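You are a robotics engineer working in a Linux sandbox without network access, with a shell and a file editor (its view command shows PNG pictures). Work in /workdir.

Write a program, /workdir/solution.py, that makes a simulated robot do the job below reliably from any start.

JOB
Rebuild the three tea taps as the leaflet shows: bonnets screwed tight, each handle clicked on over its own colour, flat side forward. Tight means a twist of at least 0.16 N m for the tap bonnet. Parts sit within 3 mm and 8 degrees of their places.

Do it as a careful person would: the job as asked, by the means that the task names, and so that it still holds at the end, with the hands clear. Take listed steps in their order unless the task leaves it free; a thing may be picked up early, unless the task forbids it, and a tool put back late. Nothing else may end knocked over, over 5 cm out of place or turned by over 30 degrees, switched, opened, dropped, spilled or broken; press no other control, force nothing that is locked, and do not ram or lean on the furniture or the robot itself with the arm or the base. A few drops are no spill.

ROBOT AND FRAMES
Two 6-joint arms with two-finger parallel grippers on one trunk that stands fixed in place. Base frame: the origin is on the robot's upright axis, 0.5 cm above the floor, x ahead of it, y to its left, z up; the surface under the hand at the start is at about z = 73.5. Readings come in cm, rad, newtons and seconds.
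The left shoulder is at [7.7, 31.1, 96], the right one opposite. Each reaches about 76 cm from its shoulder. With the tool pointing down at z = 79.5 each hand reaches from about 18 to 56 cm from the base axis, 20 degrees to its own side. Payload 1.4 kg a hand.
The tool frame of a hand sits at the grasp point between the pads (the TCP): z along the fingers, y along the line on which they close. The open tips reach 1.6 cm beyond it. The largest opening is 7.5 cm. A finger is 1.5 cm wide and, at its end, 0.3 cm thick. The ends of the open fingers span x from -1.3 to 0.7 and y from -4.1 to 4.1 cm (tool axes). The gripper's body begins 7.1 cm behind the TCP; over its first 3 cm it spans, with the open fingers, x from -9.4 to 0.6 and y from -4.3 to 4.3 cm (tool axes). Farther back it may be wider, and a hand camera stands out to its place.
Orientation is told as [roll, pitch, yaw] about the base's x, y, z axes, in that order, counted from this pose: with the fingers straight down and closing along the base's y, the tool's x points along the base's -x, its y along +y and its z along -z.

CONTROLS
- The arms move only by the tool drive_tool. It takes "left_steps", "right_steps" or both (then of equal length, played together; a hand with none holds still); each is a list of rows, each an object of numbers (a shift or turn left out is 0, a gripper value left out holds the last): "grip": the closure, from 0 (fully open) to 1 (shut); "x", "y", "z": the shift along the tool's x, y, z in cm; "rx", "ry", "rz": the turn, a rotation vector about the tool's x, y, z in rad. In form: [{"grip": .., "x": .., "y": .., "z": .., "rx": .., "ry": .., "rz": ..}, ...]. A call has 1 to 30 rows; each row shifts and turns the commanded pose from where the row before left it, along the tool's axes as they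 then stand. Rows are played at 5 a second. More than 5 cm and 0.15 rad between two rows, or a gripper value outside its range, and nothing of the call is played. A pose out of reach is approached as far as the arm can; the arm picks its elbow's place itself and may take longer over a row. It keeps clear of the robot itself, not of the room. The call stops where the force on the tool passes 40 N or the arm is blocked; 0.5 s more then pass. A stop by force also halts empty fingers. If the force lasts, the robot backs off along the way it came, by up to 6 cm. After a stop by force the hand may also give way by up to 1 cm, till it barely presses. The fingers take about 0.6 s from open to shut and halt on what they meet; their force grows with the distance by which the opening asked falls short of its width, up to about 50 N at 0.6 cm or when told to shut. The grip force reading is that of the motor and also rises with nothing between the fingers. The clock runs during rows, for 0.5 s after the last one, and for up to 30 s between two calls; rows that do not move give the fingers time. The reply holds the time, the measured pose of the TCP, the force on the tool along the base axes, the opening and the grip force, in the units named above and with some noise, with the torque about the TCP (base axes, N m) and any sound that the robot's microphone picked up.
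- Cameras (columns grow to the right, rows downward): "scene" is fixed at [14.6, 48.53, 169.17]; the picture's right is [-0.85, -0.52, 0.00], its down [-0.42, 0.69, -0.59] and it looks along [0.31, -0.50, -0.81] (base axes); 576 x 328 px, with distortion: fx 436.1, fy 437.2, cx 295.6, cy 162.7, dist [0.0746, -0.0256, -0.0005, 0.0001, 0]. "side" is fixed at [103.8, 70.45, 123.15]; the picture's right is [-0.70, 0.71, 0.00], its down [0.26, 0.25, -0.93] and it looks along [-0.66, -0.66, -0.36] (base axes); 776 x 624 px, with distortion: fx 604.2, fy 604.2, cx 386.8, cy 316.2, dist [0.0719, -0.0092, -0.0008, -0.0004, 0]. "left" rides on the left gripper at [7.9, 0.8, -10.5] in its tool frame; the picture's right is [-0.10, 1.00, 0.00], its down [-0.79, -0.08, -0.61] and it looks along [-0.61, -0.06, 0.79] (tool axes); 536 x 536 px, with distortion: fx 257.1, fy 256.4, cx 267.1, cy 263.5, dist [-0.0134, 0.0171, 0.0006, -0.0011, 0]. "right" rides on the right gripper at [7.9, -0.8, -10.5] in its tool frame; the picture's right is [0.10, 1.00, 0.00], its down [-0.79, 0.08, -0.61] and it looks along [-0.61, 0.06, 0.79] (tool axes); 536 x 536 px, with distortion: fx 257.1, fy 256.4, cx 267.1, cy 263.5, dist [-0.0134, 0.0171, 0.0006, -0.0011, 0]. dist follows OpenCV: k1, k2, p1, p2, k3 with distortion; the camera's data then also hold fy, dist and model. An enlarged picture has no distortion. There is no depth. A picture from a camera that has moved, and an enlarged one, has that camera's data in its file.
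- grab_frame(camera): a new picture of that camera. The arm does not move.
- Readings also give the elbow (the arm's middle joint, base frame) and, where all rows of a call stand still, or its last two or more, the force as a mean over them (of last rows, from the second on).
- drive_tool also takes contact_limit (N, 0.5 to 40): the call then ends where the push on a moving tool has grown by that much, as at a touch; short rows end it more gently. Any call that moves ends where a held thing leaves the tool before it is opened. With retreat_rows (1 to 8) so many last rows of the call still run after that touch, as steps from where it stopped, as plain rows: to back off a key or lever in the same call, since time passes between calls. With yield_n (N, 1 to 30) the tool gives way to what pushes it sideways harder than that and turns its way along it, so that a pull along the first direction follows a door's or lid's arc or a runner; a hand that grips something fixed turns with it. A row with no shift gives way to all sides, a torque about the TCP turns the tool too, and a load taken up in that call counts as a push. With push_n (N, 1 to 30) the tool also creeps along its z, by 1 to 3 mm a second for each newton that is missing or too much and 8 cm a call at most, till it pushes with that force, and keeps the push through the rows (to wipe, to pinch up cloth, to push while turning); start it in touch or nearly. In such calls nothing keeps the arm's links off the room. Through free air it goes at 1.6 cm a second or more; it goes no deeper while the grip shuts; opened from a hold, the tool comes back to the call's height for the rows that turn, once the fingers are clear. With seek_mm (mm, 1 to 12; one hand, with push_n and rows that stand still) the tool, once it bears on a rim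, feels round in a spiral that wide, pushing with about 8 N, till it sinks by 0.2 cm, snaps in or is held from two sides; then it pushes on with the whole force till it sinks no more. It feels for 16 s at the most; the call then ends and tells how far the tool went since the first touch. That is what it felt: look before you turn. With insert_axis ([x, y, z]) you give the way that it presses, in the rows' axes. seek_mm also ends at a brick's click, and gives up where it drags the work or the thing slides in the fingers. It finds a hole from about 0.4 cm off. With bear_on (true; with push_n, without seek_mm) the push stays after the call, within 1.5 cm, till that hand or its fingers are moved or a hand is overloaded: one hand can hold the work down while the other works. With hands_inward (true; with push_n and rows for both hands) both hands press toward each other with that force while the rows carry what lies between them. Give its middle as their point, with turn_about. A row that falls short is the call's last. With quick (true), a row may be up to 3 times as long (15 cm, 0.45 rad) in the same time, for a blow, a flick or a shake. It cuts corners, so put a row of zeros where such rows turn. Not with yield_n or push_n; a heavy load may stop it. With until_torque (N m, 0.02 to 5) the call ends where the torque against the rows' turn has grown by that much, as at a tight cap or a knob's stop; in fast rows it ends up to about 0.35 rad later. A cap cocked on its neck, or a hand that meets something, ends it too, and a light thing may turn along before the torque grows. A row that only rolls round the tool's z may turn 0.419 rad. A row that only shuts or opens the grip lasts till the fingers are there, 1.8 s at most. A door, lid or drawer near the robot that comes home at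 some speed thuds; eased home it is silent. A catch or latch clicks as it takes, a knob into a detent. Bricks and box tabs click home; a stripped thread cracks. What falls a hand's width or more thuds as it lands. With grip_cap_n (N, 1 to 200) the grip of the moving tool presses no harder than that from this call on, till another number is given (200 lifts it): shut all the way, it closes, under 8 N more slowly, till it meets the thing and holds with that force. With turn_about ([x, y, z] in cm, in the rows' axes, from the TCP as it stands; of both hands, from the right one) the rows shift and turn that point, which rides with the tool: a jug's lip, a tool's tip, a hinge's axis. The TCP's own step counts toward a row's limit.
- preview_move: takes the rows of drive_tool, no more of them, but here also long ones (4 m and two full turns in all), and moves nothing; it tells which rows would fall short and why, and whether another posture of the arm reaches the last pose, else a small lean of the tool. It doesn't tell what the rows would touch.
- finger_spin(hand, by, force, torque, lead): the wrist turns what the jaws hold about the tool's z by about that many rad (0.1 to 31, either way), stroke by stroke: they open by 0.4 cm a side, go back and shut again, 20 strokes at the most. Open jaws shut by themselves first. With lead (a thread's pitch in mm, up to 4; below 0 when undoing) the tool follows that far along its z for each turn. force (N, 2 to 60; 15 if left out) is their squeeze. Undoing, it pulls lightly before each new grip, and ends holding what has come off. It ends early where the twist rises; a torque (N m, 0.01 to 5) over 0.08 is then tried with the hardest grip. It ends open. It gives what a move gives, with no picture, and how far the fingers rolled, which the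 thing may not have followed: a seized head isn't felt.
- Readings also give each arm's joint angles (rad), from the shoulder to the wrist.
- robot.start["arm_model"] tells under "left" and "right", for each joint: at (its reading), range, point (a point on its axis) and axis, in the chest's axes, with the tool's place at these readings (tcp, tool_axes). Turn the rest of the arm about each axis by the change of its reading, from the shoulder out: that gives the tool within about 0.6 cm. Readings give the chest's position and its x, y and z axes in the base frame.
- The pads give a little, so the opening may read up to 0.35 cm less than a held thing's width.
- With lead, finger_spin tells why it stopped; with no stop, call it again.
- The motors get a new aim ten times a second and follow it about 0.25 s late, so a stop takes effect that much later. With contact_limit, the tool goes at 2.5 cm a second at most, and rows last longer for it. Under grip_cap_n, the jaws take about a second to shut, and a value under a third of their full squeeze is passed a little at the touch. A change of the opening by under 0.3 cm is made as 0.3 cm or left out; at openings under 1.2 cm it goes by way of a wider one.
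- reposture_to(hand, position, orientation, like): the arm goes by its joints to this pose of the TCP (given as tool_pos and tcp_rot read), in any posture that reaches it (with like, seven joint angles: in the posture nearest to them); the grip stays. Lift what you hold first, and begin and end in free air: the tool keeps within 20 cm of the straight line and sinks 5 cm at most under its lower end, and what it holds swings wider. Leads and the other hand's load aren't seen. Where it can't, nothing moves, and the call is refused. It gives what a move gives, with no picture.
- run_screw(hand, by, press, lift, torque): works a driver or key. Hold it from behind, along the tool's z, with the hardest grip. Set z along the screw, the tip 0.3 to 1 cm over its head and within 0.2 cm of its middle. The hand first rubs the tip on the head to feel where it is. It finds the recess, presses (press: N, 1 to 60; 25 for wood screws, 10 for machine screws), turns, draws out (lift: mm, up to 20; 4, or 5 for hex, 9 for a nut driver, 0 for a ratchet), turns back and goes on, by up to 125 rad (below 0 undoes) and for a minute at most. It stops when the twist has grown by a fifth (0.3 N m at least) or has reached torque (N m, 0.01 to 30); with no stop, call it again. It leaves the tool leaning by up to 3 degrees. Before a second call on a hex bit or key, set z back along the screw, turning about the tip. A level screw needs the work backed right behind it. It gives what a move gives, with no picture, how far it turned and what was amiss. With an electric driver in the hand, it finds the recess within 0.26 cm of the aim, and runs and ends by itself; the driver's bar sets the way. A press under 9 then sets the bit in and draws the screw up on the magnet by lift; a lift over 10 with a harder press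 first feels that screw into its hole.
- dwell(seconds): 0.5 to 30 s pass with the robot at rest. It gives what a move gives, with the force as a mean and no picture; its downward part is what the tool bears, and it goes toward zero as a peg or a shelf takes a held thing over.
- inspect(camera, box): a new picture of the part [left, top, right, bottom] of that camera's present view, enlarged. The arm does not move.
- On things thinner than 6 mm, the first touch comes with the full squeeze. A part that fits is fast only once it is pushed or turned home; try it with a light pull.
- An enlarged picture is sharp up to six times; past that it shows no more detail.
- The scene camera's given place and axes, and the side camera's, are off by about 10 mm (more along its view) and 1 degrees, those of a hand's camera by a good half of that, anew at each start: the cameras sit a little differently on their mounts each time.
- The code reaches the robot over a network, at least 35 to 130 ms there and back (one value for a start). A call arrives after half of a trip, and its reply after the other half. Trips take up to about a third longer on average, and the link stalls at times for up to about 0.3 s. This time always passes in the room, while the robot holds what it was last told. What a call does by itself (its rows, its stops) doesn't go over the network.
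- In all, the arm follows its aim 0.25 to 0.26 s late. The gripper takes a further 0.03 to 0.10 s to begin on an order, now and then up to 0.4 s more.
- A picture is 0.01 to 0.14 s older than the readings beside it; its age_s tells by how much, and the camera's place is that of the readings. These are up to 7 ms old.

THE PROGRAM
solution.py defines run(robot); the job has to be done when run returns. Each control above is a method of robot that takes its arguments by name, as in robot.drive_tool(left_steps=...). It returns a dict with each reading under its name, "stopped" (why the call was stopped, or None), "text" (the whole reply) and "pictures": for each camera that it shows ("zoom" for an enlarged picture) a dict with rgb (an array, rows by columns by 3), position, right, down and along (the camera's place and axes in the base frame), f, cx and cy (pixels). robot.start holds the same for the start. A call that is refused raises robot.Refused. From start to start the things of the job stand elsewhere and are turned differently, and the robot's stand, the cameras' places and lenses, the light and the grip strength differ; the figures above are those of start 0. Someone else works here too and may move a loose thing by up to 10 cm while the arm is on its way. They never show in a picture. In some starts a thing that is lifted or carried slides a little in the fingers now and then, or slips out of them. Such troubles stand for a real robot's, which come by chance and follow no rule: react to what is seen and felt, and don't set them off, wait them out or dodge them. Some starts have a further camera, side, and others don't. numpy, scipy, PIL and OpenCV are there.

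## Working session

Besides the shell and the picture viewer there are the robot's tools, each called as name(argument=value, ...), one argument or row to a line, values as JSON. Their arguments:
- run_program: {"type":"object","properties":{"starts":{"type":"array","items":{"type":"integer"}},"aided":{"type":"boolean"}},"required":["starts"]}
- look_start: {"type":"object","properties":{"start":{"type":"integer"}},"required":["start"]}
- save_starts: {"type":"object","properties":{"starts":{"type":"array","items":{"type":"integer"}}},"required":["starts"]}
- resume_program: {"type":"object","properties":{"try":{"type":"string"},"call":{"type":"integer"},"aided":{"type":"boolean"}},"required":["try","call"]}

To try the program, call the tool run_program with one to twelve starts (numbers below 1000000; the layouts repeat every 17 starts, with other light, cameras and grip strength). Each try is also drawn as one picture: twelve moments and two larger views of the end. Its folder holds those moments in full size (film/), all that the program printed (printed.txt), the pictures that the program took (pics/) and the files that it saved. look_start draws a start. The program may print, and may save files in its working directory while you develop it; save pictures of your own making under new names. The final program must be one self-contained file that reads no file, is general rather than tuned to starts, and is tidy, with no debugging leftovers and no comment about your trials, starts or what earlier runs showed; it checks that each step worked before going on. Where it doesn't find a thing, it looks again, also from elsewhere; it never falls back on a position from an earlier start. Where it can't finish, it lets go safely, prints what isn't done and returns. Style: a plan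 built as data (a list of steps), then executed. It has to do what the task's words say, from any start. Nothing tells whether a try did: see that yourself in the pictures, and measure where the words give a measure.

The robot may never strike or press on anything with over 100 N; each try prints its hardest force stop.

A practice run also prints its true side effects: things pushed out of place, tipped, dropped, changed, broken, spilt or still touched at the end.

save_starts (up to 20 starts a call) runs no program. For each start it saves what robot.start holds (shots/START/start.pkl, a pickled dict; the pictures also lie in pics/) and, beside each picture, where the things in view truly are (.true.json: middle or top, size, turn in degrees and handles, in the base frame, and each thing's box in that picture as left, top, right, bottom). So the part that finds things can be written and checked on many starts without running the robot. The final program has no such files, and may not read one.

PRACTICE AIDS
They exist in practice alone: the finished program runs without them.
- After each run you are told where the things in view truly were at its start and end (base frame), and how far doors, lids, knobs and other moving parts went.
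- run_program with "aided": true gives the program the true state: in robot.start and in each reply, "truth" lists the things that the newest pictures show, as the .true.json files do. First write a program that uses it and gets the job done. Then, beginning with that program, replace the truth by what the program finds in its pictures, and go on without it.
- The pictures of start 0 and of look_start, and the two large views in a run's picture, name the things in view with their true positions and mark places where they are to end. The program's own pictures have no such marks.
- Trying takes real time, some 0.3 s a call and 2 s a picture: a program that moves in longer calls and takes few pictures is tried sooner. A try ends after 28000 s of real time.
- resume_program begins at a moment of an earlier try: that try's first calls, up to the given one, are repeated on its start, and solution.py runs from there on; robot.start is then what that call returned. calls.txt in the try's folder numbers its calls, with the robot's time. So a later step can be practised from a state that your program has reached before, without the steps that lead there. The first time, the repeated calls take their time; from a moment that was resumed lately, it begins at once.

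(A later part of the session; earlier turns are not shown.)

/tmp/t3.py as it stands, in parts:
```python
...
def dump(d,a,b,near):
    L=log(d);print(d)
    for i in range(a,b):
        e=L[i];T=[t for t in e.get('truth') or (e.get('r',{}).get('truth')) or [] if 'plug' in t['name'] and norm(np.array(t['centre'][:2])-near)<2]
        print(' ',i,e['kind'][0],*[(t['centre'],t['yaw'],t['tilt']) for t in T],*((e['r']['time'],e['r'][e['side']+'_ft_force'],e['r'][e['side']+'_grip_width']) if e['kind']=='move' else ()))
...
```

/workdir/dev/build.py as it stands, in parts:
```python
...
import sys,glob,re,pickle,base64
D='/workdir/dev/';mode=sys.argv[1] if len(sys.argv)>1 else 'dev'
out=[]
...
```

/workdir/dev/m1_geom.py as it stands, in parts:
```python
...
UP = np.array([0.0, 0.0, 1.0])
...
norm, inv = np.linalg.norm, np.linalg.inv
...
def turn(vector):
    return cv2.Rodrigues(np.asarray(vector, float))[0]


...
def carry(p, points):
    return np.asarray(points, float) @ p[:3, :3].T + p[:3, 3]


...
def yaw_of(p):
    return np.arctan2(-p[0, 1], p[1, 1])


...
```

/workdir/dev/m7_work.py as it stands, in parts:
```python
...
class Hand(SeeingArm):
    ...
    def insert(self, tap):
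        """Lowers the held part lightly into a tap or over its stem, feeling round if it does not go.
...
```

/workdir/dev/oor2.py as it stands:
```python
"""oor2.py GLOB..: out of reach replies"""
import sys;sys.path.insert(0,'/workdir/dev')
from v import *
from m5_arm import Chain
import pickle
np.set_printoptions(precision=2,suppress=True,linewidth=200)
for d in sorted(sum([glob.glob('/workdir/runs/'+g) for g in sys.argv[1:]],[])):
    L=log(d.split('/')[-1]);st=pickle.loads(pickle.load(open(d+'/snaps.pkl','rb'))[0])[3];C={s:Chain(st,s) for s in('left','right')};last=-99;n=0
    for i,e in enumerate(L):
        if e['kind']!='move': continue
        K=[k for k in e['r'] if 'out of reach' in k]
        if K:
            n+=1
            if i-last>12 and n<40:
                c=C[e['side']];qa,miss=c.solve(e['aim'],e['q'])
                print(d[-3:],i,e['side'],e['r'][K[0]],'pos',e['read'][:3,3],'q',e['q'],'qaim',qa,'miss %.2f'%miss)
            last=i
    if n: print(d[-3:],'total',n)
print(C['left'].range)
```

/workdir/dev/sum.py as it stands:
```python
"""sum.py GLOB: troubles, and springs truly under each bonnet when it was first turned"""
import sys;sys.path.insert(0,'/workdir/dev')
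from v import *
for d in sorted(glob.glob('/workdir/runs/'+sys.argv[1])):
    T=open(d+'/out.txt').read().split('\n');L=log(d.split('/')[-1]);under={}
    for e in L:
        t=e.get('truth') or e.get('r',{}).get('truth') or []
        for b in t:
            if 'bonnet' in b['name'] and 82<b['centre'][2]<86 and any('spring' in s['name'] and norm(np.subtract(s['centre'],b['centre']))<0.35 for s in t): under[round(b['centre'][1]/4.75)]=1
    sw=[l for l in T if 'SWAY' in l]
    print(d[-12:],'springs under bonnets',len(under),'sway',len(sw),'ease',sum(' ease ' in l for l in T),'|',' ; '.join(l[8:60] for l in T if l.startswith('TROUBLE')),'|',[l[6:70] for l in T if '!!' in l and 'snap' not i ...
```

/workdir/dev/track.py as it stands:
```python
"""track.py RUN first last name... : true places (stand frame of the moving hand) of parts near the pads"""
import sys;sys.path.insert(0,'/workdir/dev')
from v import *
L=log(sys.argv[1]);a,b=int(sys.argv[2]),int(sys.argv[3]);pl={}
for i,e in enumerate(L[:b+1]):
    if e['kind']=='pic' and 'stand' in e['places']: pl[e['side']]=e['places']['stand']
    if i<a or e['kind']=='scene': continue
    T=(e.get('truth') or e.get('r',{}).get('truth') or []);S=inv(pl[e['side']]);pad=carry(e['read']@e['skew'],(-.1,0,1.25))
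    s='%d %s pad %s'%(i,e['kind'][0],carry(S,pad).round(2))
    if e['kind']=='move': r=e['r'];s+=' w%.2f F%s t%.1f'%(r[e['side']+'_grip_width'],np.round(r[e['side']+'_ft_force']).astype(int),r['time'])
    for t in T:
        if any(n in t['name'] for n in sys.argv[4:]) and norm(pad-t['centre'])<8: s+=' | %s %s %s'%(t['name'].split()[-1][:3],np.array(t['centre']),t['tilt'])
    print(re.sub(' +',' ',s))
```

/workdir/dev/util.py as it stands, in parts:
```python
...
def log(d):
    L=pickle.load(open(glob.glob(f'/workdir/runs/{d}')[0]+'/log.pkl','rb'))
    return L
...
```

```bash
cd /workdir; export OMP_NUM_THREADS=1; python3 dev/sum.py '032*' | cut -c1-420; python3 dev/feel.py '032*'; grep -c "REFUSED" runs/032*/out.txt; python3 dev/entry2.py '032*' 2>&1 | grep -v Warn | head -40; python3 dev/oor2.py '032*'
```

```text
032_start324 springs under bonnets 3 sway 6 ease 44 | 633 the spring does not settle on its stem | []
032_start325 springs under bonnets 3 sway 4 ease 16 |  | []
032_start326 springs under bonnets 2 sway 6 ease 21 | 551 a part did not stay in the yellow tap ; 588 the fingers missed the stem ; 615 the fingers missed the stem ; 653 the stem did not stay where it was laid ; 687 the fingers missed the stem ; 713 the fingers missed the stem | ['547 559.10 None thud']
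032_start327 springs under bonnets 3 sway 3 ease 4 |  | []
032_start328 springs under bonnets 3 sway 3 ease 11 |  | []
032_start329 springs under bonnets 3 sway 5 ease 11 |  | []
032_start330 springs under bonnets 3 sway 3 ease 5 | 39 the plug slipped out of the fingers ; 193 the stem is not where it was ; 1103 the bonnet is not where it was | ['38 59.00 stopped in row 6 (right hand): the held thing left the ']
032_start331 springs under bonnets 3 sway 3 ease 9 |  | []
032_start332 springs under bonnets 2 sway 3 ease 9 | 542 a part did not stay in the yellow tap ; 1112 no hand can take the spring ; 1118 no hand can take the spring ; 1124 no hand can take the spring ; 1130 no hand can take the spring ; 1136 no hand can take the spring ; 1142 no hand can take the spring | ['538 552.20 None thud', '539 554.00 None thud']
032_start333 springs under bonnets 3 sway 5 ease 10 |  | []
032_start334 springs under bonnets 3 sway 3 ease 12 | 450 the spring is not where it was | []
032_start335 springs under bonnets 3 sway 3 ease 11 | 62 a part did not stay in the green tap | []
plug {('0', '0'): '36/36'} []
stem {('0', '0'): '36/36'} []
spring {('0', '0'): '38/44'} [11.02, 12.83, 12.84, 12.88, 12.96, 13.2]
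bonnet {('0', '0'): '34/34'} []
handle {('0', '0'): '34/34'} []
runs/032_start324/out.txt:0
runs/032_start325/out.txt:0
runs/032_start326/out.txt:0
runs/032_start327/out.txt:0
runs/032_start328/out.txt:0
runs/032_start329/out.txt:0
runs/032_start330/out.txt:0
runs/032_start331/out.txt:0
runs/032_start332/out.txt:0
runs/032_start333/out.txt:0
runs/032_start334/out.txt:0
runs/032_start335/out.txt:0
plug 36 stuck 0
0 believed [ 0.08 -0.01  0.99] [0.04 0.04 0.08] true [0.05 0.   3.05] [0.06 0.06 0.13] diff [-0.03  0.01] [0.06 0.05]
1 believed [-0.01 -0.01  0.55] [0.08 0.04 0.17] true [-0.02  0.01  2.68] [0.11 0.06 0.18] diff [-0.01  0.01] [0.06 0.05]
2 believed [ 0.04 -0.01  0.34] [0.09 0.04 0.17] true [0.01 0.   2.43] [0.11 0.06 0.19] diff [-0.03  0.01] [0.07 0.04]
stem 73 stuck 0
0 believed [0.06 0.   1.69] [0.04 0.05 0.07] true [0.06 0.01 5.14] [0.08 0.06 1.08] diff [0.01 0.01] [0.07 0.05]
1 believed [-0.02 -0.    1.18] [0.08 0.05 0.2 ] true [-0.02  0.01  4.68] [0.09 0.05 1.04] diff [0.01 0.01] [0.06 0.05]
2 believed [0.07 0.   1.  ] [0.08 0.04 0.25] true [0.08 0.01 4.48] [0.1  0.07 1.05] diff [0.01 0.01] [0.06 0.05]
spring 43 stuck 6
0 believed [ 0.04 -0.    3.17] [0.05 0.05 0.09] true [ 0.08 -0.01  3.7 ] [0.12 0.07 0.12] diff [ 0.04 -0.01] [0.09 0.05]
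1 believed [-0.01 -0.    2.75] [0.08 0.05 0.21] true [ 0.04 -0.01  3.35] [0.14 0.07 0.21] diff [ 0.05 -0.01] [0.09 0.04]
2 believed [0.06 0.   2.53] [0.11 0.06 0.31] true [ 0.1  -0.01  3.09] [0.16 0.07 0.32] diff [ 0.05 -0.02] [0.1  0.05]
bonnet 34 stuck 0
0 believed [ 0.05 -0.    4.1 ] [0.04 0.04 0.08] true [ 0.03 -0.01  4.22] [0.07 0.08 0.11] diff [-0.02 -0.01] [0.06 0.06]
1 believed [-0.02  0.    3.69] [0.07 0.04 0.15] true [-0.01 -0.    3.87] [0.09 0.09 0.19] diff [ 0.01 -0.  ] [0.07 0.07]
2 believed [0.01 0.   3.37] [0.12 0.05 0.32] true [-0.01 -0.    3.51] [0.13 0.08 0.38] diff [-0.01 -0.  ] [0.07 0.06]
handle 34 stuck 0
0 believed [ 0.02 -0.01  1.54] [0.03 0.04 0.1 ] true [-0.05 -0.01  5.96] [0.09 0.08 0.13] diff [-0.07 -0.  ] [0.08 0.06]
1 believed [-0.01 -0.01  1.02] [0.05 0.05 0.17] true [-0.1  -0.01  5.5 ] [0.08 0.09 0.18] diff [-0.09 -0.01] [0.07 0.06]
2 believed [ 0.04 -0.    0.7 ] [0.07 0.06 0.29] true [-0.04 -0.    5.11] [0.12 0.08 0.33] diff [-0.07  0.  ] [0.08 0.06]
[[-2.58 -1.54  0.03 -1.54  0.03 -2.06]
 [ 3.02  2.06  3.05  1.54  3.11  2.06]]
```

```bash
cd /workdir && export OMP_NUM_THREADS=1; python3 dev/entry.py '032*' | tail -8; cat dev/st.sh; sh dev/st.sh 032_start326 505 552 150 | grep -v "look\|servo" | tail -42; python3 dev/track.py 032_start326 536 549 stem spring | cut -c1-220
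```

```text
dq [ 0.01  7.12  2.2  -2.5   0.08 -0.16] [0.05 5.48 4.67 4.11 0.7  0.96]
dq [  0.19   0.28  10.33 -15.14   0.9    0.88] [ 0.61  3.06  9.79 11.5   3.22  2.52]
032_start324 414 b [ 0.01 -0.02  3.24] [0.   0.   2.92] t [ 0.07 -0.07  3.8 ] [ 0.07 -0.07  3.5 ] play [0. 0.]
032_start327 412 b [-0.02  0.05  3.16] [-0.05  0.05  2.98] t [0.08 0.06 3.7 ] [0.08 0.06 3.6 ] play [-0.06  0.08]
032_start329 453 b [-0.02 -0.03  3.13] [ 0.08 -0.04  2.75] t [ 0.07 -0.07  3.6 ] [ 0.21 -0.08  3.4 ] play [0. 0.]
032_start330 526 b [0.07 0.04 3.19] [0.   0.03 2.55] t [0.08 0.06 3.8 ] [0.08 0.06 3.1 ] play [0. 0.]
032_start332 422 b [ 0.04 -0.05  2.99] [ 0.12 -0.03  2.98] t [-0.07 -0.07  3.4 ] [ 0.07 -0.07  3.5 ] play [0.07 0.07]
032_start332 501 b [ 0.06 -0.08  3.04] [ 0.   -0.07  2.76] t [ 0.2 -0.1  3.6] [ 0.2 -0.1  3.4] play [-0.14  0.02]
#!/bin/bash
# st.sh RUN first last: story of the steps that begin in this range of calls
awk -v a=$2 -v b=$3 '/^STEP/{on=($4>=a&&$4<=b)} on' /workdir/runs/$1/out.txt | grep -v "look\|servo\|  lower\|SCAN\| tw \| push " | sed 's/  */ /g' | cut -c1-${4:-110} | awk '/ease/{e=$0;n++;next} {if(e){print n" x"e;e="";n=0};print}'
STEP 11 call 552 fit spring yellow attempt 1
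 SEARCH stem [-0.06 0.1 9.06]
 REGAIN 558 [ 0.25 -0.05 0.62 0.11 0.91 -0.01] 3.94
 examine 561 stem stand 0.35 68 moved [-1.64 0.09 0.2 ] [ -4.79 -39.46 37.77] alt 37 TRUE [49.1, 13.1, 85.2] tilt 0 yaw -103.0 d [-0.5 -9.1 0.2]
 REGAIN 562 [-0.01 0.05 0.08 -0. 0.17 -0.12] 7.49
 REGAIN 566 [-0.08 -0.03 -0.02 0.12 0.03 0.01] 7.49
 examine 570 stem stand 0.67 110 moved [-0.07 -0.01 0.11] [ 0.07 0.12 -0.01] alt 0 TRUE [43.1, 5.4, 75.4] tilt 98 yaw -127.0 d [0.1 0.4 0.1]
 EASIEST left 4 -177 -180 inf
 EASIEST left 4 128 0 4.64
 REGAIN 571 [-0.01 0.05 0.07 -0.11 0.12 -0.11] 7.49
 examine 576 stem stand 0.59 274 moved [-0.02 0.06 -0.1 ] [-0.2 -0.24 -0.28] alt 0 TRUE [43.1, 5.4, 75.4] tilt 98 yaw -127.0 d [ 0.3 0.1 -0.5]
 closed 587 1.39 [0.05 0.04 0.3 ]
TROUBLE 588 the fingers missed the stem
536 m pad [-0.1 0.1 10.81] w1.44 F[-1 1 0] t552.1 | ste [50. 3.8 85.3] 4 | spr [50. 3.8 84.9] 4
537 m pad [ 0.15 -0.11 10.87] w1.44 F[1 0 1] t552.9 | ste [50.2 3.7 85.3] 1 | spr [50.2 3.7 85. ] 5
538 p pad [ 0.08 -0.03 10.82] | ste [50.2 3.7 85.3] 1 | spr [50.2 3.7 85. ] 5
539 p pad [ 0.08 -0.03 10.82] | ste [50.2 3.7 85.3] 1 | spr [50.2 3.7 85. ] 5
540 m pad [-0.21 0.26 11.14] w1.44 F[-2 2 -1] t554.5 | ste [50. 3.8 85.3] 4 | spr [49.9 3.9 85.3] 1
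541 m pad [-0.15 0.22 10.78] w1.44 F[1 0 1] t555.3 | ste [50. 3.8 85.3] 1 | spr [50. 3.9 84.9] 1
542 m pad [-0.05 0.14 10.95] w1.44 F[-3 2 -1] t556.1 | ste [50. 3.8 85.3] 1 | spr [50.1 3.8 85.1] 1
543 m pad [ 0.14 -0.04 10.84] w1.44 F[0 0 2] t556.9 | ste [50.2 3.7 85.3] 1 | spr [50.3 3.7 85. ] 1
544 p pad [ 0.14 -0.04 10.84] | ste [50.2 3.7 85.3] 1 | spr [50.3 3.7 85. ] 1
545 p pad [ 0.14 -0.04 10.84] | ste [50.2 3.7 85.3] 1 | spr [50.3 3.7 85. ] 1
546 p pad [ 0.14 -0.04 10.84] | ste [50.2 3.7 85.3] 1 | spr [50.3 3.7 85. ] 1
547 m pad [ 0.1 -0.07 10.81] w2.93 F[0 0 1] t559.1
548 m pad [ 0.01 -0.01 14.12] w2.93 F[-2 1 -1] t560.9
549 p pad [ 0.09 -0.04 14.08]
```

```bash
cd /workdir && export OMP_NUM_THREADS=1; sh dev/st.sh 032_start332 505 543 150 | grep -v "look\|servo" | tail -32; python3 dev/track.py 032_start332 528 541 stem spring | cut -c1-220
```

```text
 REGAIN 1008 [ 0.02 -0.06 0.11 0.17 -0.06 -0.06] 7.51
 REGAIN 1010 [-0.01 -0.02 0.01 -0.05 0.12 0.05] 7.51
 REGAIN 1015 [-0.07 -0.06 -0.07 0.12 -0. -0.11] 7.51
 REGAIN 1018 [ 0. 0.01 -0. 0. 0. 0. ] 7.51
 REGAIN 1023 [-0.06 0.06 -0.04 -0.18 0.06 -0.06] 7.51
 REGAIN 1026 [ 0. -0.01 0.01 0. 0. 0. ] 7.51
 REGAIN 1031 [-0.07 -0. 0.3 -0.3 0.22 -0.18] 7.51
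 REGAIN 1034 [-0.01 0.01 0. 0.09 -0. -0.11] 7.51
 REGAIN 1039 [-0.03 -0. -0.02 0. -0. -0. ] 7.51
 REGAIN 1043 [ 0.01 0.04 -0.02 -0.11 -0.11 -0.06] 7.51
 REGAIN 1045 [ 0. -0.01 0.01 -0.11 0.11 -0. ] 7.51
 REGAIN 1049 [-0.04 0.03 -0.02 -0. 0. 0. ] 7.51
 REGAIN 1051 [ 0. 0.01 -0. 0.03 0.11 -0.11] 7.51
 examine 1056 spring stand 0.49 100 moved [-0.07 0.03 0.03] [2.57 8.38 1.21] alt 0 TRUE [50.5, -10.6, 83.6] tilt 1 yaw -119.0 d [22.5 6.3 -9.5]
 EASIEST left 6 33 -10 0.57
 REGAIN 1057 [-0.04 -0.03 0.03 0. 0. -0. ] 7.51
 REGAIN 1060 [-0.01 -0.01 0.01 -0.06 0.06 -0. ] 7.51
 examine 1067 spring drain board 0.50 341 moved [0.01 0.01 0.01] [0.47 0.18 0.45] alt 0 TRUE [51.2, 31.7, 75.5] tilt 0 yaw -89.0 d [0.3 0.1 0. ]
 closed 1072 1.44 [-0.05 0.04 0.13]
 REGAIN 1074 [ 0.04 0.03 0.02 -0.06 0.11 -0. ] 1.44
 examine 1077 spring left 0.50 334 moved [-0.04 0.07 0.07] [-0.36 -0.43 -0.01] alt 0 TRUE [50.1, -1.2, 90.2] tilt 0 yaw -128.0 d [-0. -0.3 0.4]
 examine 1085 spring left 0.51 335 moved [-0.02 0.02 0.01] [ 0.13 -0.04 -0.05] alt 0 TRUE [50.2, -1.3, 87.9] tilt 0 yaw -128.0 d [-0. -0.3 0.4]
 dip 1089 0 [-0.09 0. 2.36] [-1. 1. 0.]
 LOWERED 0 0 10.09
 examine 1101 spring left 0.35 284 moved [-0.01 0.02 0.03] [-0.49 -0.92 0.06] alt 0 TRUE [50.3, -1.3, 84.4] tilt 0 yaw -128.0 d [-0. -0.3 0.4]
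1 x ease [-0.04 -0. -0.02] 0.17
 examine 1105 spring left 0.35 278 moved [ 0.02 -0.02 -0.02] [0.64 0.4 0.01] alt 0 TRUE [50.3, -1.4, 83.6] tilt 1 yaw -128.0 d [-0. -0.3 0.3]
 SWAY 1106 [-0.01 -0.01 -0.03] 0.40 TRUE [50.3, -1.3, 83.9] tilt 0 yaw 62.0 d [-0. -0.3 0.3]
 examine 1111 spring stand 0.46 228 moved [-0.02 -0.04 -0.03] [ 0.05 -0.3 -7.46] alt 0 TRUE [50.2, -1.4, 83.6] tilt 0 yaw -128.0 d [ 0.1 -0.4 0.5]
 NOW [-0.04 -0.09 9.3 ] 0 -47
 examine 1112 stem stand 0.81 100 moved [0.03 0.06 0.06] [-1.45 0.66 -0. ] alt 0 TRUE [50.3, -1.3, 83.9] tilt 0 yaw 62.0 d [-0. -0.4 0.5]
 NOW [-0.02 0.01 9.02] 0 49
528 p pad [-0.01 0.02 11.53] | ste [50.3 -1.3 83.9] 0 | spr [50.4 -1.2 84.6] 0
529 m pad [-0.15 0.11 10.82] w1.48 F[-2 0 0] t544.8 | ste [50.3 -1.2 83.9] 0 | spr [50.2 -1.1 83.8] 0
530 m pad [-0.01 0.03 10.63] w1.48 F[-1 1 0] t545.6 | ste [50.3 -1.2 83.9] 0 | spr [50.3 -1.2 83.7] 0
531 m pad [-0. 0.02 10.85] w1.48 F[0 0 0] t546.4 | ste [50.3 -1.2 83.9] 0 | spr [50.4 -1.2 83.7] 0
532 m pad [ 0.05 -0.05 10.67] w1.48 F[0 0 1] t547.2 | ste [50.3 -1.3 83.9] 0 | spr [50.4 -1.3 83.7] 0
533 m pad [-0.21 0.04 10.75] w1.48 F[-1 1 -1] t548.0 | ste [50.2 -1.2 83.9] 0 | spr [50.1 -1.2 83.7] 1
534 m pad [ 0.02 -0.13 10.62] w1.48 F[-1 0 1] t548.9 | ste [50.3 -1.3 83.9] 0 | spr [50.4 -1.4 83.7] 0
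535 p pad [ 0.05 -0.03 10.7 ] | ste [50.3 -1.3 83.9] 0 | spr [50.4 -1.4 83.7] 0
536 p pad [ 0.05 -0.03 10.7 ] | ste [50.3 -1.3 83.9] 0 | spr [50.4 -1.4 83.7] 0
537 p pad [ 0.05 -0.03 10.7 ] | ste [50.3 -1.3 83.9] 0 | spr [50.4 -1.4 83.7] 0
538 m pad [ 0.05 -0.03 10.71] w2.89 F[ 0 -1 1] t552.2 | ste [50.1 -0.7 84.4] 32
539 m pad [-0.12 0.1 13.89] w2.89 F[-1 0 -1] t554.0
540 p pad [-0.13 0.07 13.92]
541 p pad [-0.13 0.07 13.81]
```

```bash
cd /workdir && sed -n '545,549p' runs/032_start326/calls.txt; sed -n '536,540p' runs/032_start332/calls.txt; cat > dev/r1.py <<'EOF'
V='same_late'
def run(robot):
    def show(tag,r):
        p=r['left_tool_pos']
        print(tag,r['time'],r['left_grip_width'],r['left_gripper_force'],r.get('heard'),[(t['name'][-6:],t['centre'],t['tilt'],t['yaw']) for t in r.get('truth') or [] if abs(t['centre'][0]-p[0])<4 and abs(t['centre'][1]-p[1])<4 and ('stem' in t['name'] or 'spring' in t['name'])])
    show('start',robot.dwell(seconds=1))
    show('open',robot.drive_tool(left_steps=[dict(grip=1-2.9/7.5)],grip_cap_n=15))
    show('wait',robot.dwell(seconds=1))
EOF
cp dev/r1.py solution.py
```

```text
545 557.0 s inspect
546 557.2 s inspect
547 557.7 s inspect
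548 559.1 s drive_tool
549 560.9 s drive_tool
536 549.0 s inspect
537 550.4 s inspect
538 550.9 s inspect
539 552.2 s drive_tool
540 554.0 s drive_tool
```

resume_program(
  try="032_start326",
  call=547,
  aided=true,
)

```text
start 326: the program ran to its end; ended at 562 s after 3 calls; force stops 0; side effects: none; picture: runs/033_start326/film.png
truly, at the start (base frame, cm): rubber seat plug middle [42.5, 34.7, 76.8], turned -90.0 degrees; white stem middle [48.5, 34.7, 77.4], turned -90.0 degrees; steel spring middle [54.5, 34.7, 76.8], turned -90.0 degrees; rubber seat plug middle [42.5, 29.2, 76.8], turned -90.0 degrees; white stem middle [48.5, 29.2, 77.4], turned -90.0 degrees; steel spring middle [54.5, 29.2, 76.8], turned -90.0 degrees; rubber seat plug middle [42.5, 23.7, 76.8], turned -90.0 degrees; white stem middle [48.5, 23.7, 77.4], turned -90.0 degrees; steel spring middle [54.5, 23.7, 76.8], turned -90.0 degrees; tap bonnet middle [55.1, -22.3, 76.9], turned -52.0 degrees; red tap handle middle [66.0, -20.8, 78.6], turned -52.0 degrees; tap bonnet middle [58.5, -26.6, 76.9], turned -52.0 degrees; yellow tap handle middle [69.3, -25.1, 78.6], turned -52.0 degrees; tap bonnet middle [61.9, -31.0, 76.9], turned -52.0 degrees; green tap handle middle [62.6, -16.5, 78.6], turned -52.0 degrees; kitchen roll middle [53.5, 54.5, 86.1], turned -83.0 degrees
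truly, at the end (base frame, cm): rubber seat plug middle [51.3, -5.8, 82.6], turned -160.0 degrees; white stem middle [51.3, -5.8, 85.3], turned -142.0 degrees; steel spring middle [54.5, 34.7, 76.8], turned -90.0 degrees; rubber seat plug middle [50.1, 3.7, 82.6], turned -124.0 degrees; white stem middle [50.2, 3.7, 85.3], turned -136.0 degrees; steel spring middle [51.3, -5.9, 84.9], turned -131.0 degrees; rubber seat plug middle [49.0, 13.1, 82.6], turned -105.0 degrees; white stem middle [49.1, 13.1, 85.2], turned -103.0 degrees; steel spring middle [50.2, 3.7, 84.9], turned -112.0 degrees; tap bonnet middle [55.1, -22.3, 76.9], turned -52.0 degrees; red tap handle middle [66.0, -20.8, 78.6], turned -52.0 degrees; tap bonnet middle [58.5, -26.6, 76.9], turned -52.0 degrees; yellow tap handle middle [69.3, -25.1, 78.6], turned -52.0 degrees; tap bonnet middle [61.9, -31.0, 76.9], turned -52.0 degrees; green tap handle middle [62.6, -16.5, 78.6], turned -52.0 degrees; tea tap leaflet middle [76.1, 14.3, 87.9], turned -80.0 degrees
start 559.3 1.44 14.5 None [('e stem', [50.2, 3.7, 85.3], 1, -136.0), ('spring', [50.3, 3.7, 85.0], 1, -112.0)]
open 560.3 2.93 0.1 None [('e stem', [50.2, 3.7, 85.3], 1, -136.0), ('spring', [50.2, 3.7, 84.9], 1, -112.0)]
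wait 561.9 2.93 0.2 None [('e stem', [50.2, 3.7, 85.3], 1, -136.0), ('spring', [50.2, 3.7, 84.9], 1, -112.0)]
```

resume_program(
  try="032_start332",
  call=538,
  aided=true,
)

```text
start 332: the program ran to its end; ended at 555 s after 3 calls; force stops 0; side effects: none; picture: runs/034_start332/film.png
truly, at the start (base frame, cm): rubber seat plug middle [39.2, 31.4, 75.5], turned -89.0 degrees; white stem middle [45.2, 31.6, 76.1], turned -89.0 degrees; steel spring middle [51.2, 31.7, 75.5], turned -89.0 degrees; rubber seat plug middle [39.3, 25.9, 75.5], turned -89.0 degrees; white stem middle [45.3, 26.1, 76.1], turned -89.0 degrees; steel spring middle [51.3, 26.2, 75.5], turned -89.0 degrees; rubber seat plug middle [39.5, 20.4, 75.5], turned -89.0 degrees; white stem middle [45.5, 20.6, 76.1], turned -89.0 degrees; steel spring middle [51.4, 20.7, 75.5], turned -89.0 degrees; tap bonnet middle [53.0, -23.0, 75.6], turned -96.0 degrees; red tap handle middle [61.8, -29.5, 77.3], turned -96.0 degrees; tap bonnet middle [52.4, -28.5, 75.6], turned -96.0 degrees; yellow tap handle middle [61.3, -35.0, 77.3], turned -96.0 degrees; tap bonnet middle [51.8, -34.0, 75.6], turned -96.0 degrees; green tap handle middle [62.4, -24.0, 77.3], turned -96.0 degrees; kitchen roll middle [57.8, 49.1, 84.8], turned -88.0 degrees
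truly, at the end (base frame, cm): rubber seat plug middle [49.9, 8.2, 81.3], turned -108.0 degrees; white stem middle [49.9, 8.3, 83.9], turned -118.0 degrees; steel spring middle [51.2, 31.7, 75.5], turned -89.0 degrees; rubber seat plug middle [50.3, -1.3, 81.3], turned -88.0 degrees; white stem middle [50.2, -1.2, 83.9], turned -113.0 degrees; steel spring middle [50.2, -1.3, 83.6], turned -109.0 degrees; rubber seat plug middle [50.6, -10.8, 81.3], turned -119.0 degrees; white stem middle [50.7, -10.8, 83.9], turned -106.0 degrees; steel spring middle [50.8, -10.8, 83.6], turned -119.0 degrees; tap bonnet middle [53.0, -23.0, 75.6], turned -96.0 degrees; red tap handle middle [61.8, -29.5, 77.3], turned -96.0 degrees; tap bonnet middle [52.4, -28.5, 75.6], turned -96.0 degrees; yellow tap handle middle [61.3, -35.0, 77.3], turned -96.0 degrees; tap bonnet middle [51.8, -34.0, 75.6], turned -96.0 degrees; green tap handle middle [62.4, -24.0, 77.3], turned -96.0 degrees; tea tap leaflet middle [73.0, 11.9, 86.5], turned -92.0 degrees
start 552.5 1.48 15.6 None [('e stem', [50.3, -1.3, 83.9], 0, -119.0), ('spring', [50.4, -1.4, 83.7], 0, -130.0)]
open 553.5 2.89 0.1 None [('e stem', [50.2, -1.2, 83.9], 0, -113.0), ('spring', [50.2, -1.3, 83.6], 0, -109.0)]
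wait 555.0 2.89 0.0 None [('e stem', [50.2, -1.2, 83.9], 0, -113.0), ('spring', [50.2, -1.3, 83.6], 0, -109.0)]
```

```bash
cd /workdir && python3 dev/build.py dev; export OMP_NUM_THREADS=1; cat > dev/rel3.py <<'EOF'
"""rel3.py GLOB..: rattle (yaw change) at spring releases"""
import sys;sys.path.insert(0,'/workdir/dev')
from v import *
import pickle
R=[]
for d in sorted(sum([glob.glob('/workdir/runs/'+g) for g in sys.argv[1:]],[])):
    L=log(d.split('/')[-1]);TR=lambda k:(L[k].get('truth') or L[k].get('r',{}).get('truth') or [])
    for i in range(10,len(L)-4):
        e,p=L[i],L[i-1]
        if e['kind']=='move' and p['kind']=='pic' and 1.3<p['w']<1.6 and e['r'][e['side']+'_grip_width']>2 and any(n=='spring' and on==e['side'] for n,on,*_ in p['parts']):
            pad=carry(p['read']@p['skew'],(-.1,0,1.25))
            def tr(k,n):
                X=[t for t in TR(k) if n in t['name'] and norm((pad-t['centre'])*(1,1,.5))<2.5];return X[0] if X else None
            a,b,c,f=tr(i-1,'spring'),tr(i-1,'stem'),tr(i+2,'spring'),tr(i+2,'stem')
            if not(a and b): continue
            at=[a_ for n,on,a_,_ in p['parts'] if on==e['side']][0];bel=inv(p['places']['stand'])@p['read']@p['skew']@at
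            fl=not(c and f) or f['tilt']>10
            w=lambda x:abs((x+180)%360-180)
            M=[m for m in L[i-12:i] if m['kind']=='move']
            R.append(dict(run=d[-12:],i=i,fling=fl,ys=99 if fl else w(c['yaw']-a['yaw']),yt=99 if fl else w(f['yaw']-b['yaw']),gap=a['centre'][2]-b['centre'][2]+.3,drop=np.nan if fl else a['centre'][2]-c['centre'][2],ecc=norm(np.subtract(a['centre'],b['centre'])[:2]),ts=a['tilt'],tt=b['tilt'],z=bel[2,3],w=p['w'],dq=(M[-1]['aim']-M[-1]['read'])[2,3] if M else np.nan))
pickle.dump(R,open('/workdir/tmp/rel3.pkl','wb'))
print(len(R),sum(r['fling'] for r in R))
def tab(key,f=lambda x:round(x,1),R=R):
    print(key)
    for v in sorted({f(r[key]) for r in R if r[key]==r[key]}):
        G=[r for r in R if f(r[key])==v];y=np.array([r['ys'] for r in G])
        print('  %5.2f n %3d fling %2d  yaw>=3 %.2f  >=8 %.2f'%(v,len(G),sum(r['fling'] for r in G),(y>=3).mean(),(y>=8).mean()))
tab('tt');U=[r for r in R if r['tt']<2]
for k in('gap','drop','ecc','ts','z'): tab(k,R=U)
for r in U:
    if r['fling']: print({k:(round(float(v),2) if not isinstance(v,str) else v) for k,v in r.items()})
EOF
python3 dev/rel3.py '029*' '030*' '031*' '032*'
```

```text
193 8
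tt
   0.00 n 152 fling  2  yaw>=3 0.03  >=8 0.01
   1.00 n  27 fling  1  yaw>=3 0.07  >=8 0.07
   2.00 n   7 fling  2  yaw>=3 0.43  >=8 0.29
   3.00 n   5 fling  2  yaw>=3 0.40  >=8 0.40
   4.00 n   2 fling  1  yaw>=3 0.50  >=8 0.50
gap
  -0.10 n  27 fling  0  yaw>=3 0.00  >=8 0.00
   0.00 n  94 fling  2  yaw>=3 0.05  >=8 0.03
   0.10 n  48 fling  1  yaw>=3 0.02  >=8 0.02
   0.20 n   6 fling  0  yaw>=3 0.00  >=8 0.00
   0.30 n   3 fling  0  yaw>=3 0.00  >=8 0.00
   0.40 n   1 fling  0  yaw>=3 0.00  >=8 0.00
drop
  -0.10 n  10 fling  0  yaw>=3 0.00  >=8 0.00
   0.00 n  73 fling  0  yaw>=3 0.01  >=8 0.00
   0.10 n  66 fling  0  yaw>=3 0.03  >=8 0.02
   0.20 n  20 fling  0  yaw>=3 0.00  >=8 0.00
   0.30 n   5 fling  0  yaw>=3 0.00  >=8 0.00
   0.40 n   2 fling  0  yaw>=3 0.00  >=8 0.00
ecc
   0.00 n  43 fling  0  yaw>=3 0.00  >=8 0.00
   0.10 n 133 fling  3  yaw>=3 0.05  >=8 0.03
   0.20 n   3 fling  0  yaw>=3 0.00  >=8 0.00
ts
   0.00 n  63 fling  1  yaw>=3 0.03  >=8 0.02
   1.00 n  93 fling  2  yaw>=3 0.04  >=8 0.03
   2.00 n  18 fling  0  yaw>=3 0.00  >=8 0.00
   3.00 n   3 fling  0  yaw>=3 0.00  >=8 0.00
   5.00 n   1 fling  0  yaw>=3 0.00  >=8 0.00
   6.00 n   1 fling  0  yaw>=3 0.00  >=8 0.00
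z
   9.10 n   3 fling  0  yaw>=3 0.33  >=8 0.00
   9.20 n   8 fling  0  yaw>=3 0.12  >=8 0.00
   9.30 n  65 fling  1  yaw>=3 0.02  >=8 0.02
   9.40 n  79 fling  2  yaw>=3 0.03  >=8 0.03
   9.50 n  19 fling  0  yaw>=3 0.05  >=8 0.05
   9.60 n   3 fling  0  yaw>=3 0.00  >=8 0.00
   9.70 n   2 fling  0  yaw>=3 0.00  >=8 0.00
{'run': '030_start304', 'i': 405.0, 'fling': 1.0, 'ys': 99.0, 'yt': 99.0, 'gap': 0.0, 'drop': nan, 'ecc': 0.1, 'ts': 1.0, 'tt': 0.0, 'z': 9.34, 'w': 1.45, 'dq': -0.52}
{'run': '032_start326', 'i': 547.0, 'fling': 1.0, 'ys': 99.0, 'yt': 99.0, 'gap': 0.0, 'drop': nan, 'ecc': 0.1, 'ts': 1.0, 'tt': 1.0, 'z': 9.4, 'w': 1.44, 'dq': -0.45}
{'run': '032_start332', 'i': 538.0, 'fling': 1.0, 'ys': 99.0, 'yt': 99.0, 'gap': 0.1, 'drop': nan, 'ecc': 0.14, 'ts': 0.0, 'tt': 0.0, 'z': 9.41, 'w': 1.48, 'dq': -0.74}
```

```bash
cd /workdir && export OMP_NUM_THREADS=1; python3 dev/v.py 032_start332 500 535 536 032_start326 544 545 -c 3 -h 520; grep -n "examine 500\|examine 535\|SWAY 536\|examine 527" runs/032_start332/out.txt; for r in 324:414 327:412 329:453 330:526; do grep -A5 "dip ${r#*:} " runs/032_start${r%:*}/out.txt | cut -c1-80; done
```

```text
415:   examine 527 spring left 0.40 314 moved [ 0.01 -0.01  0.  ] [-0.18 -0.19  0.05] alt 0 TRUE [50.4, -1.2, 84.6] tilt 0 yaw -129.0 d [-0.1 -0.4  0.4]
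420:   examine 535 spring left 0.42 97 moved [-0.03  0.01  0.01] [-0.48  0.11 -0.04] alt 0 TRUE [50.4, -1.4, 83.7] tilt 0 yaw -129.0 d [-0.  -0.3  0.4]
421:      SWAY 536 [ 0.01 -0.   -0.02] 0.47 TRUE [50.3, -1.3, 83.9] tilt 0 yaw -119.0 d [-0.  -0.4  0.3]
      dip 414 0 [-0.    0.    2.92] [-0.2  0.5 -0.8]
      lower 415 0 [ 0.19 -0.2   2.81] [ 0.6 -1.1 -0.3] 1.46 0
      lower 416 0 [ 0.13 -0.23  2.8 ] [ 1.4 -2.1  0.9] 1.46 0
      lower 417 0 [ 0.19 -0.29  2.74] [-0.2 -0.1  1.6] 1.46 0.20
      lower 418 0 [ 0.33 -0.43  2.79] [ 0.9 -1.8  1.6] 1.46 0.40
   LOWERED 0 0 12.96
      dip 412 0 [-0.01  0.07  2.98] [ 1.3 -1.2  0.8]
      lower 413 0 [0.21 0.   2.93] [ 3.4 -3.2  0.1] 1.46 0
      lower 414 0 [ 0.33 -0.22  2.78] [-0.8  1.   1. ] 1.46 0.20
      lower 415 0 [ 0.23 -0.14  2.88] [ 1.6 -1.6 -0.9] 1.46 0
      lower 416 0 [ 0.27 -0.17  2.77] [ 1.5 -2.2  4.1] 1.46 0.20
      lower 417 0 [ 0.26 -0.16  2.81] [ 3.3 -2.   1.9] 1.46 0
      dip 453 0 [ 0.03 -0.08  2.75] [-3.3  2.3  0.2]
      lower 454 0 [ 0.12 -0.17  2.71] [0.1 0.1 0.8] 1.46 0
      lower 455 0 [ 0.27 -0.29  2.72] [ 1.  -1.3  2. ] 1.46 0.20
      lower 456 0 [ 0.38 -0.39  2.7 ] [ 0.4 -0.9  1.6] 1.46 0.40
   LOWERED 0 0 12.88
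   examine 457 spring left 0.48 311 moved [ 0.   -0.01  0.01] [0.83 0.74 0.14] a
      dip 526 0 [0.02 0.02 2.55] [-0.3  1.   0.7]
      lower 527 0 [ 0.17 -0.09  2.71] [ 2.6 -1.5 -0.3] 1.47 0
      lower 528 0 [ 0.15 -0.08  2.27] [ 1.6 -0.7  1.3] 1.47 0.20
      lower 529 0 [ 0.09 -0.03  1.92] [ 0.7  0.6 -0.2] 1.47 0
      lower 530 0 [ 0.1  -0.04  1.9 ] [-1.   0.6  0.5] 1.47 0
      lower 531 0 [ 0.08 -0.03  1.76] [ 1.5 -0.1  0.3] 1.47 0.20
```

View /workdir/tmp/a.png

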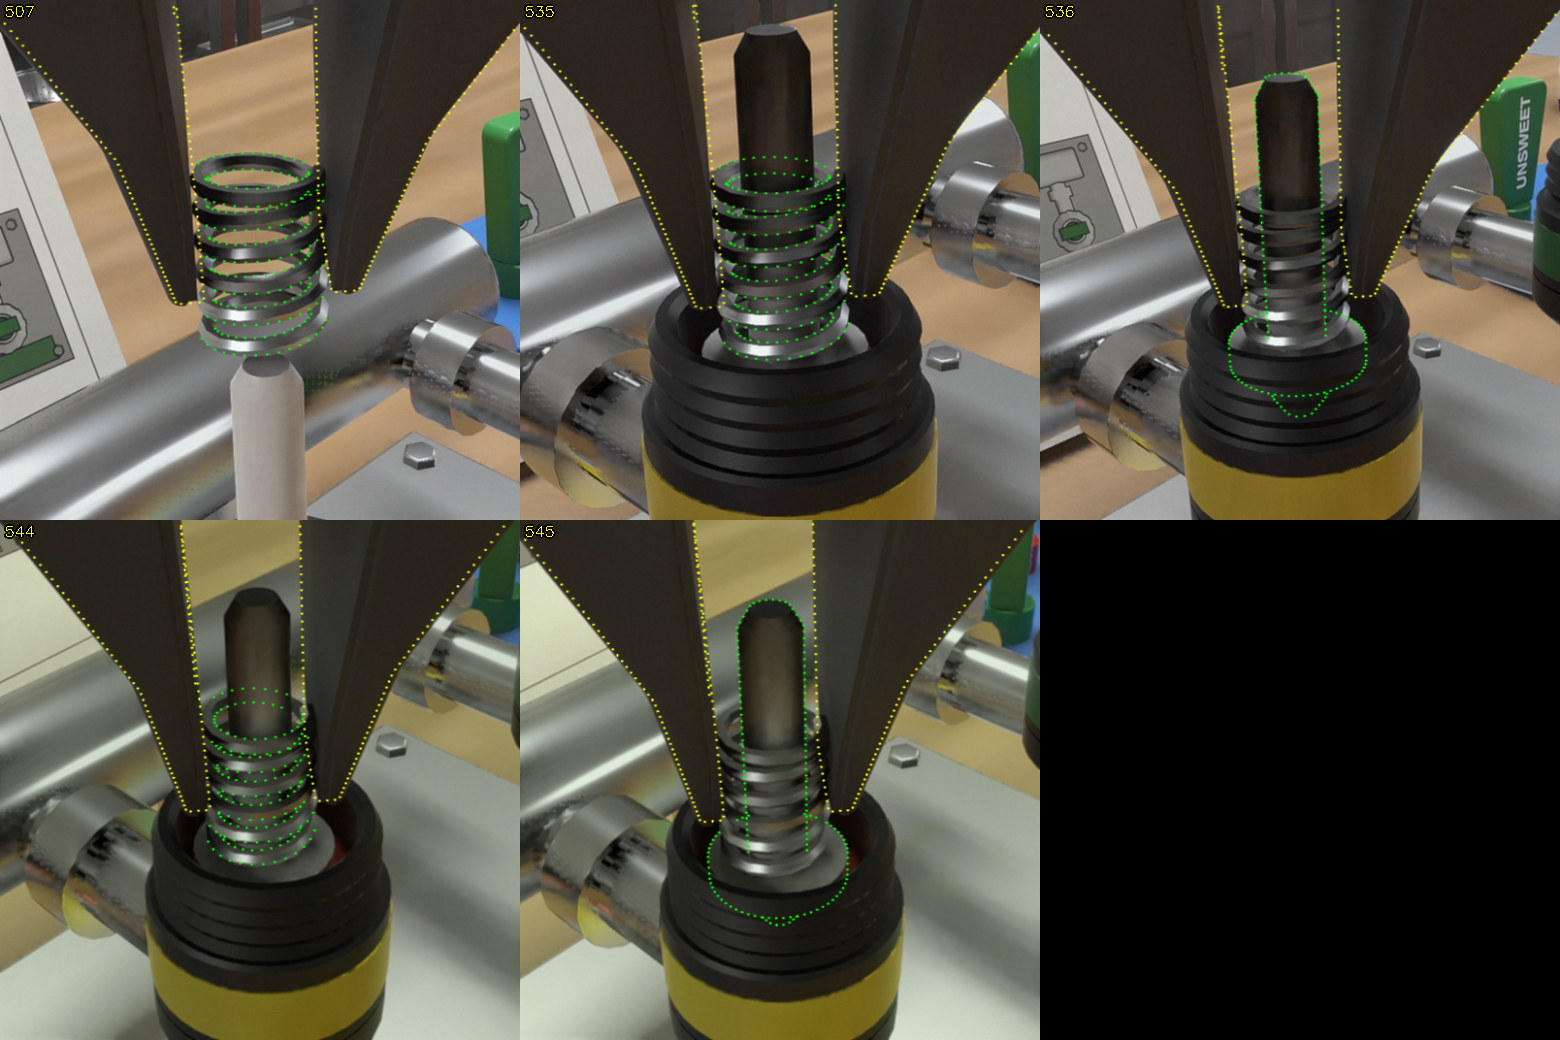

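```bash
cd /workdir && export OMP_NUM_THREADS=1; cat > dev/spr.py <<'EOF'
"""spr.py GLOB..: error of the held spring's estimate, from the pick and from the pictures"""
import sys;sys.path.insert(0,'/workdir/dev')
from v import *
import pickle
np.set_printoptions(precision=3,suppress=True,linewidth=200)
R=[]
for d in sorted(sum([glob.glob('/workdir/runs/'+g) for g in sys.argv[1:]],[])):
    L=log(d.split('/')[-1]);TR=lambda k:(L[k].get('truth') or L[k].get('r',{}).get('truth') or [])
    PL=np.array([t['centre'] for k in range(330,len(L)) for t in TR(k) if ('plug' in t['name'] or 'stem' in t['name'] or 'bonnet' in t['name']) and t['tilt']<1 and 79.5<t['centre'][2]<85.6])
    if not len(PL): continue
    z0=[t['centre'][2] for k in range(20) for t in TR(k) if 'plug' in t['name']][0]-2.2
    for idx in (6,7,8):
        P=[(i,e) for i,e in enumerate(L) if e['kind']=='pic' and e['parts'][idx][1]==e['side']]
        if not P: continue
        at0=P[0][1]['parts'][idx][2];E=[];first=None
        for (i,e),(j,f) in zip(P,P[1:]):
            if j>P[0][0]+70: break
            if not(e['fits'] and e['fits'][0][0]=='stand' and j==i+1): continue
            tool=f['read']@f['skew'];st=f['places']['stand'];c=carry(tool@f['parts'][idx][2],(0,0,1));loc=carry(inv(st),c)
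            if loc[2]>15.3: continue
            X=[t for t in TR(i) if 'spring' in t['name'] and norm(c-t['centre'])<2.5]
            if not X or X[0]['tilt']>2: break
            first=first or (j,f)
            near=PL[norm((PL-X[0]['centre'])[:,:2],axis=1)<0.6]
            if not len(near): continue
            ax=np.r_[near[:,:2].mean(0),z0];bax=carry(st,(0,round(loc[1]/9.5)*9.5,0));Ry=turn(UP*yaw_of(tool)) if 0 else turn(UP*np.arctan2(*(c-(tool@f['mount'])[:3,3])[1::-1]))
            E.append([((X[0]['centre']-ax)-(carry(tool@a,(0,0,1))-bax))@Ry for a in (at0,first[1]['parts'][idx][2])])
        if E: R.append(dict(run=d[-12:],idx=idx,pics=[i for i,e in P if e['zoom']][:2],at0=at0,at1=first[1]['parts'][idx][2],E=np.mean(E,0),n=len(E),Rt=Ry.T@tool[:3,:3]))
pickle.dump(R,open('/workdir/tmp/spr.pkl','wb'))
E=np.array([r['E'] for r in R]);print(len(E))
for k in range(2): print(E[:,k].mean(0),E[:,k].std(0))
for w in (.2,.35,.5,.7): print(w,((1-w)*E[:,0]+w*E[:,1]).std(0))
print(np.corrcoef(E[:,1,0],E[:,1,2])[0,1])
EOF
python3 dev/spr.py '030*' '031*' '032*'; grep -n "class Coil" -A32 dev/m2_shape.py; sed -n 75,103p dev/m4_vision.py
```

```text
106
[-0.015 -0.009  0.032] [0.059 0.035 0.068]
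[ 0.04  -0.004 -0.005] [0.057 0.033 0.053]
0.2 [0.056 0.034 0.062]
0.35 [0.054 0.034 0.058]
0.5 [0.054 0.034 0.055]
0.7 [0.054 0.034 0.053]
-0.14913459683866667
98:class Coil(Lathe):
99-    """A wire wound round z. climb: (turns, z) along it. It hides things as a full cylinder would."""
100-
101-    def __init__(self, radius, wire, climb):
102-        turns, heights = np.transpose(climb)
103-        super().__init__([(radius + wire, heights[0] - wire), (radius + wire, heights[-1] + wire)], "any")
104-        self.radius, self.wire, self.turns, self.heights = radius, wire, turns, heights
105-
106-    def edges(self, eye, step):
107-        along = np.arange(0, self.turns[-1], 1.5 * step / (2 * np.pi * self.radius))
108-        radial = np.c_[np.cos(2 * np.pi * along), np.sin(2 * np.pi * along), 0 * along]
109-        core = radial * self.radius + UP * np.interp(along, self.turns, self.heights)[:, None]
110-        tangent, to_eye = unit(np.gradient(core, axis=0)), unit(eye - core)
111-        nearest_turn = abs(along - (self.turns[-1] if eye[2] > self.heights.mean() else 0)) < 0.9
112-        front = nearest_turn | (radial @ unit(eye * (1, 1, 0)) > 0.2)
113-        side = unit(np.cross(tangent, to_eye))
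114-        return [edge_rows(core + sign * self.wire * side, tangent, sign * side, "any")[front] for sign in (1, -1)]
115-
116-    def hides(self, places, eye, margin):
117-        own = (margin < 0) & (abs(self.distance(places)) < 2.1 * self.wire)
118-        return super().hides(places, eye, margin) & ~own
119-
120-
121-class Block:
122-    """A convex solid given by its corners; with a tint, its outline shows."""
123-
124-    def __init__(self, corners, tint=None):
125-        self.points, self.tint = np.array(corners, float), tint
126-        hull = ConvexHull(self.points)
127-        self.faces = hull.equations
128-        self.ridges = [(face, other, np.delete(hull.simplices[face], k))
129-                       for face, others in enumerate(hull.neighbors) for k, other in enumerate(others)]
130-
        size, score = self.profile(reach)
        before, here, after = size[:, :-2], size[:, 1:-1], size[:, 2:]
        score = score[:, 1:-1] * ((here >= before) & (here > after))
        nearby = cv2.dilate(size, np.ones((1, 9)))[:, 1:-1]
        offsets = np.arange(1 - reach, reach) + (0.5 * (after - before) / (2 * here - before - after + 1e-9)).clip(-1, 1)
        return offsets, score * np.clip(3 * here / nearby - 0.3, 0, 1)


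def refine(shape, guess, cov, sights, start=None, blurs=(5, 3, 1.6, 1.0), spacing=4):
    """Pulls a shape's edges onto the pictures' edges, from coarse to fine; guess and cov are the prior."""
    at, prior = guess if start is None else start, inv(cov)
    for blur in blurs:
        traces = [t for t in (Trace(shape, at, sight, spacing) for sight in sights) if len(t.pixels)]
        if not traces:
            return Fit(guess, 0.0, 0)
        offsets, scores = (np.vstack(part) for part in zip(*(t.peaks(int(3 * blur + 4)) for t in traces)))
        jacobian = np.vstack([t.jacobian for t in traces])
        gone, step = to_twist(inv(guess) @ at), np.zeros(6)
        for width in np.linspace(1.2, 0.8, 6) * blur:
            weights = scores * np.exp(-0.5 * ((offsets - (jacobian @ step)[:, None]) / width) ** 2)
            total = weights.sum(1)
            target = (weights * offsets).sum(1) / (total + 1e-9)
            trust = total / (total + 0.3) / (1.5 * width) ** 2
            information = jacobian.T @ (jacobian * trust[:, None]) + prior
            step = np.linalg.solve(information, jacobian.T @ (trust * target) - prior @ gone)
        at = at @ from_twist(step)
    near = np.exp(-0.5 * ((offsets - (jacobian @ step)[:, None]) / 1.2) ** 2)
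    return Fit(at, float((scores * near).max(1).mean()), len(jacobian))
```

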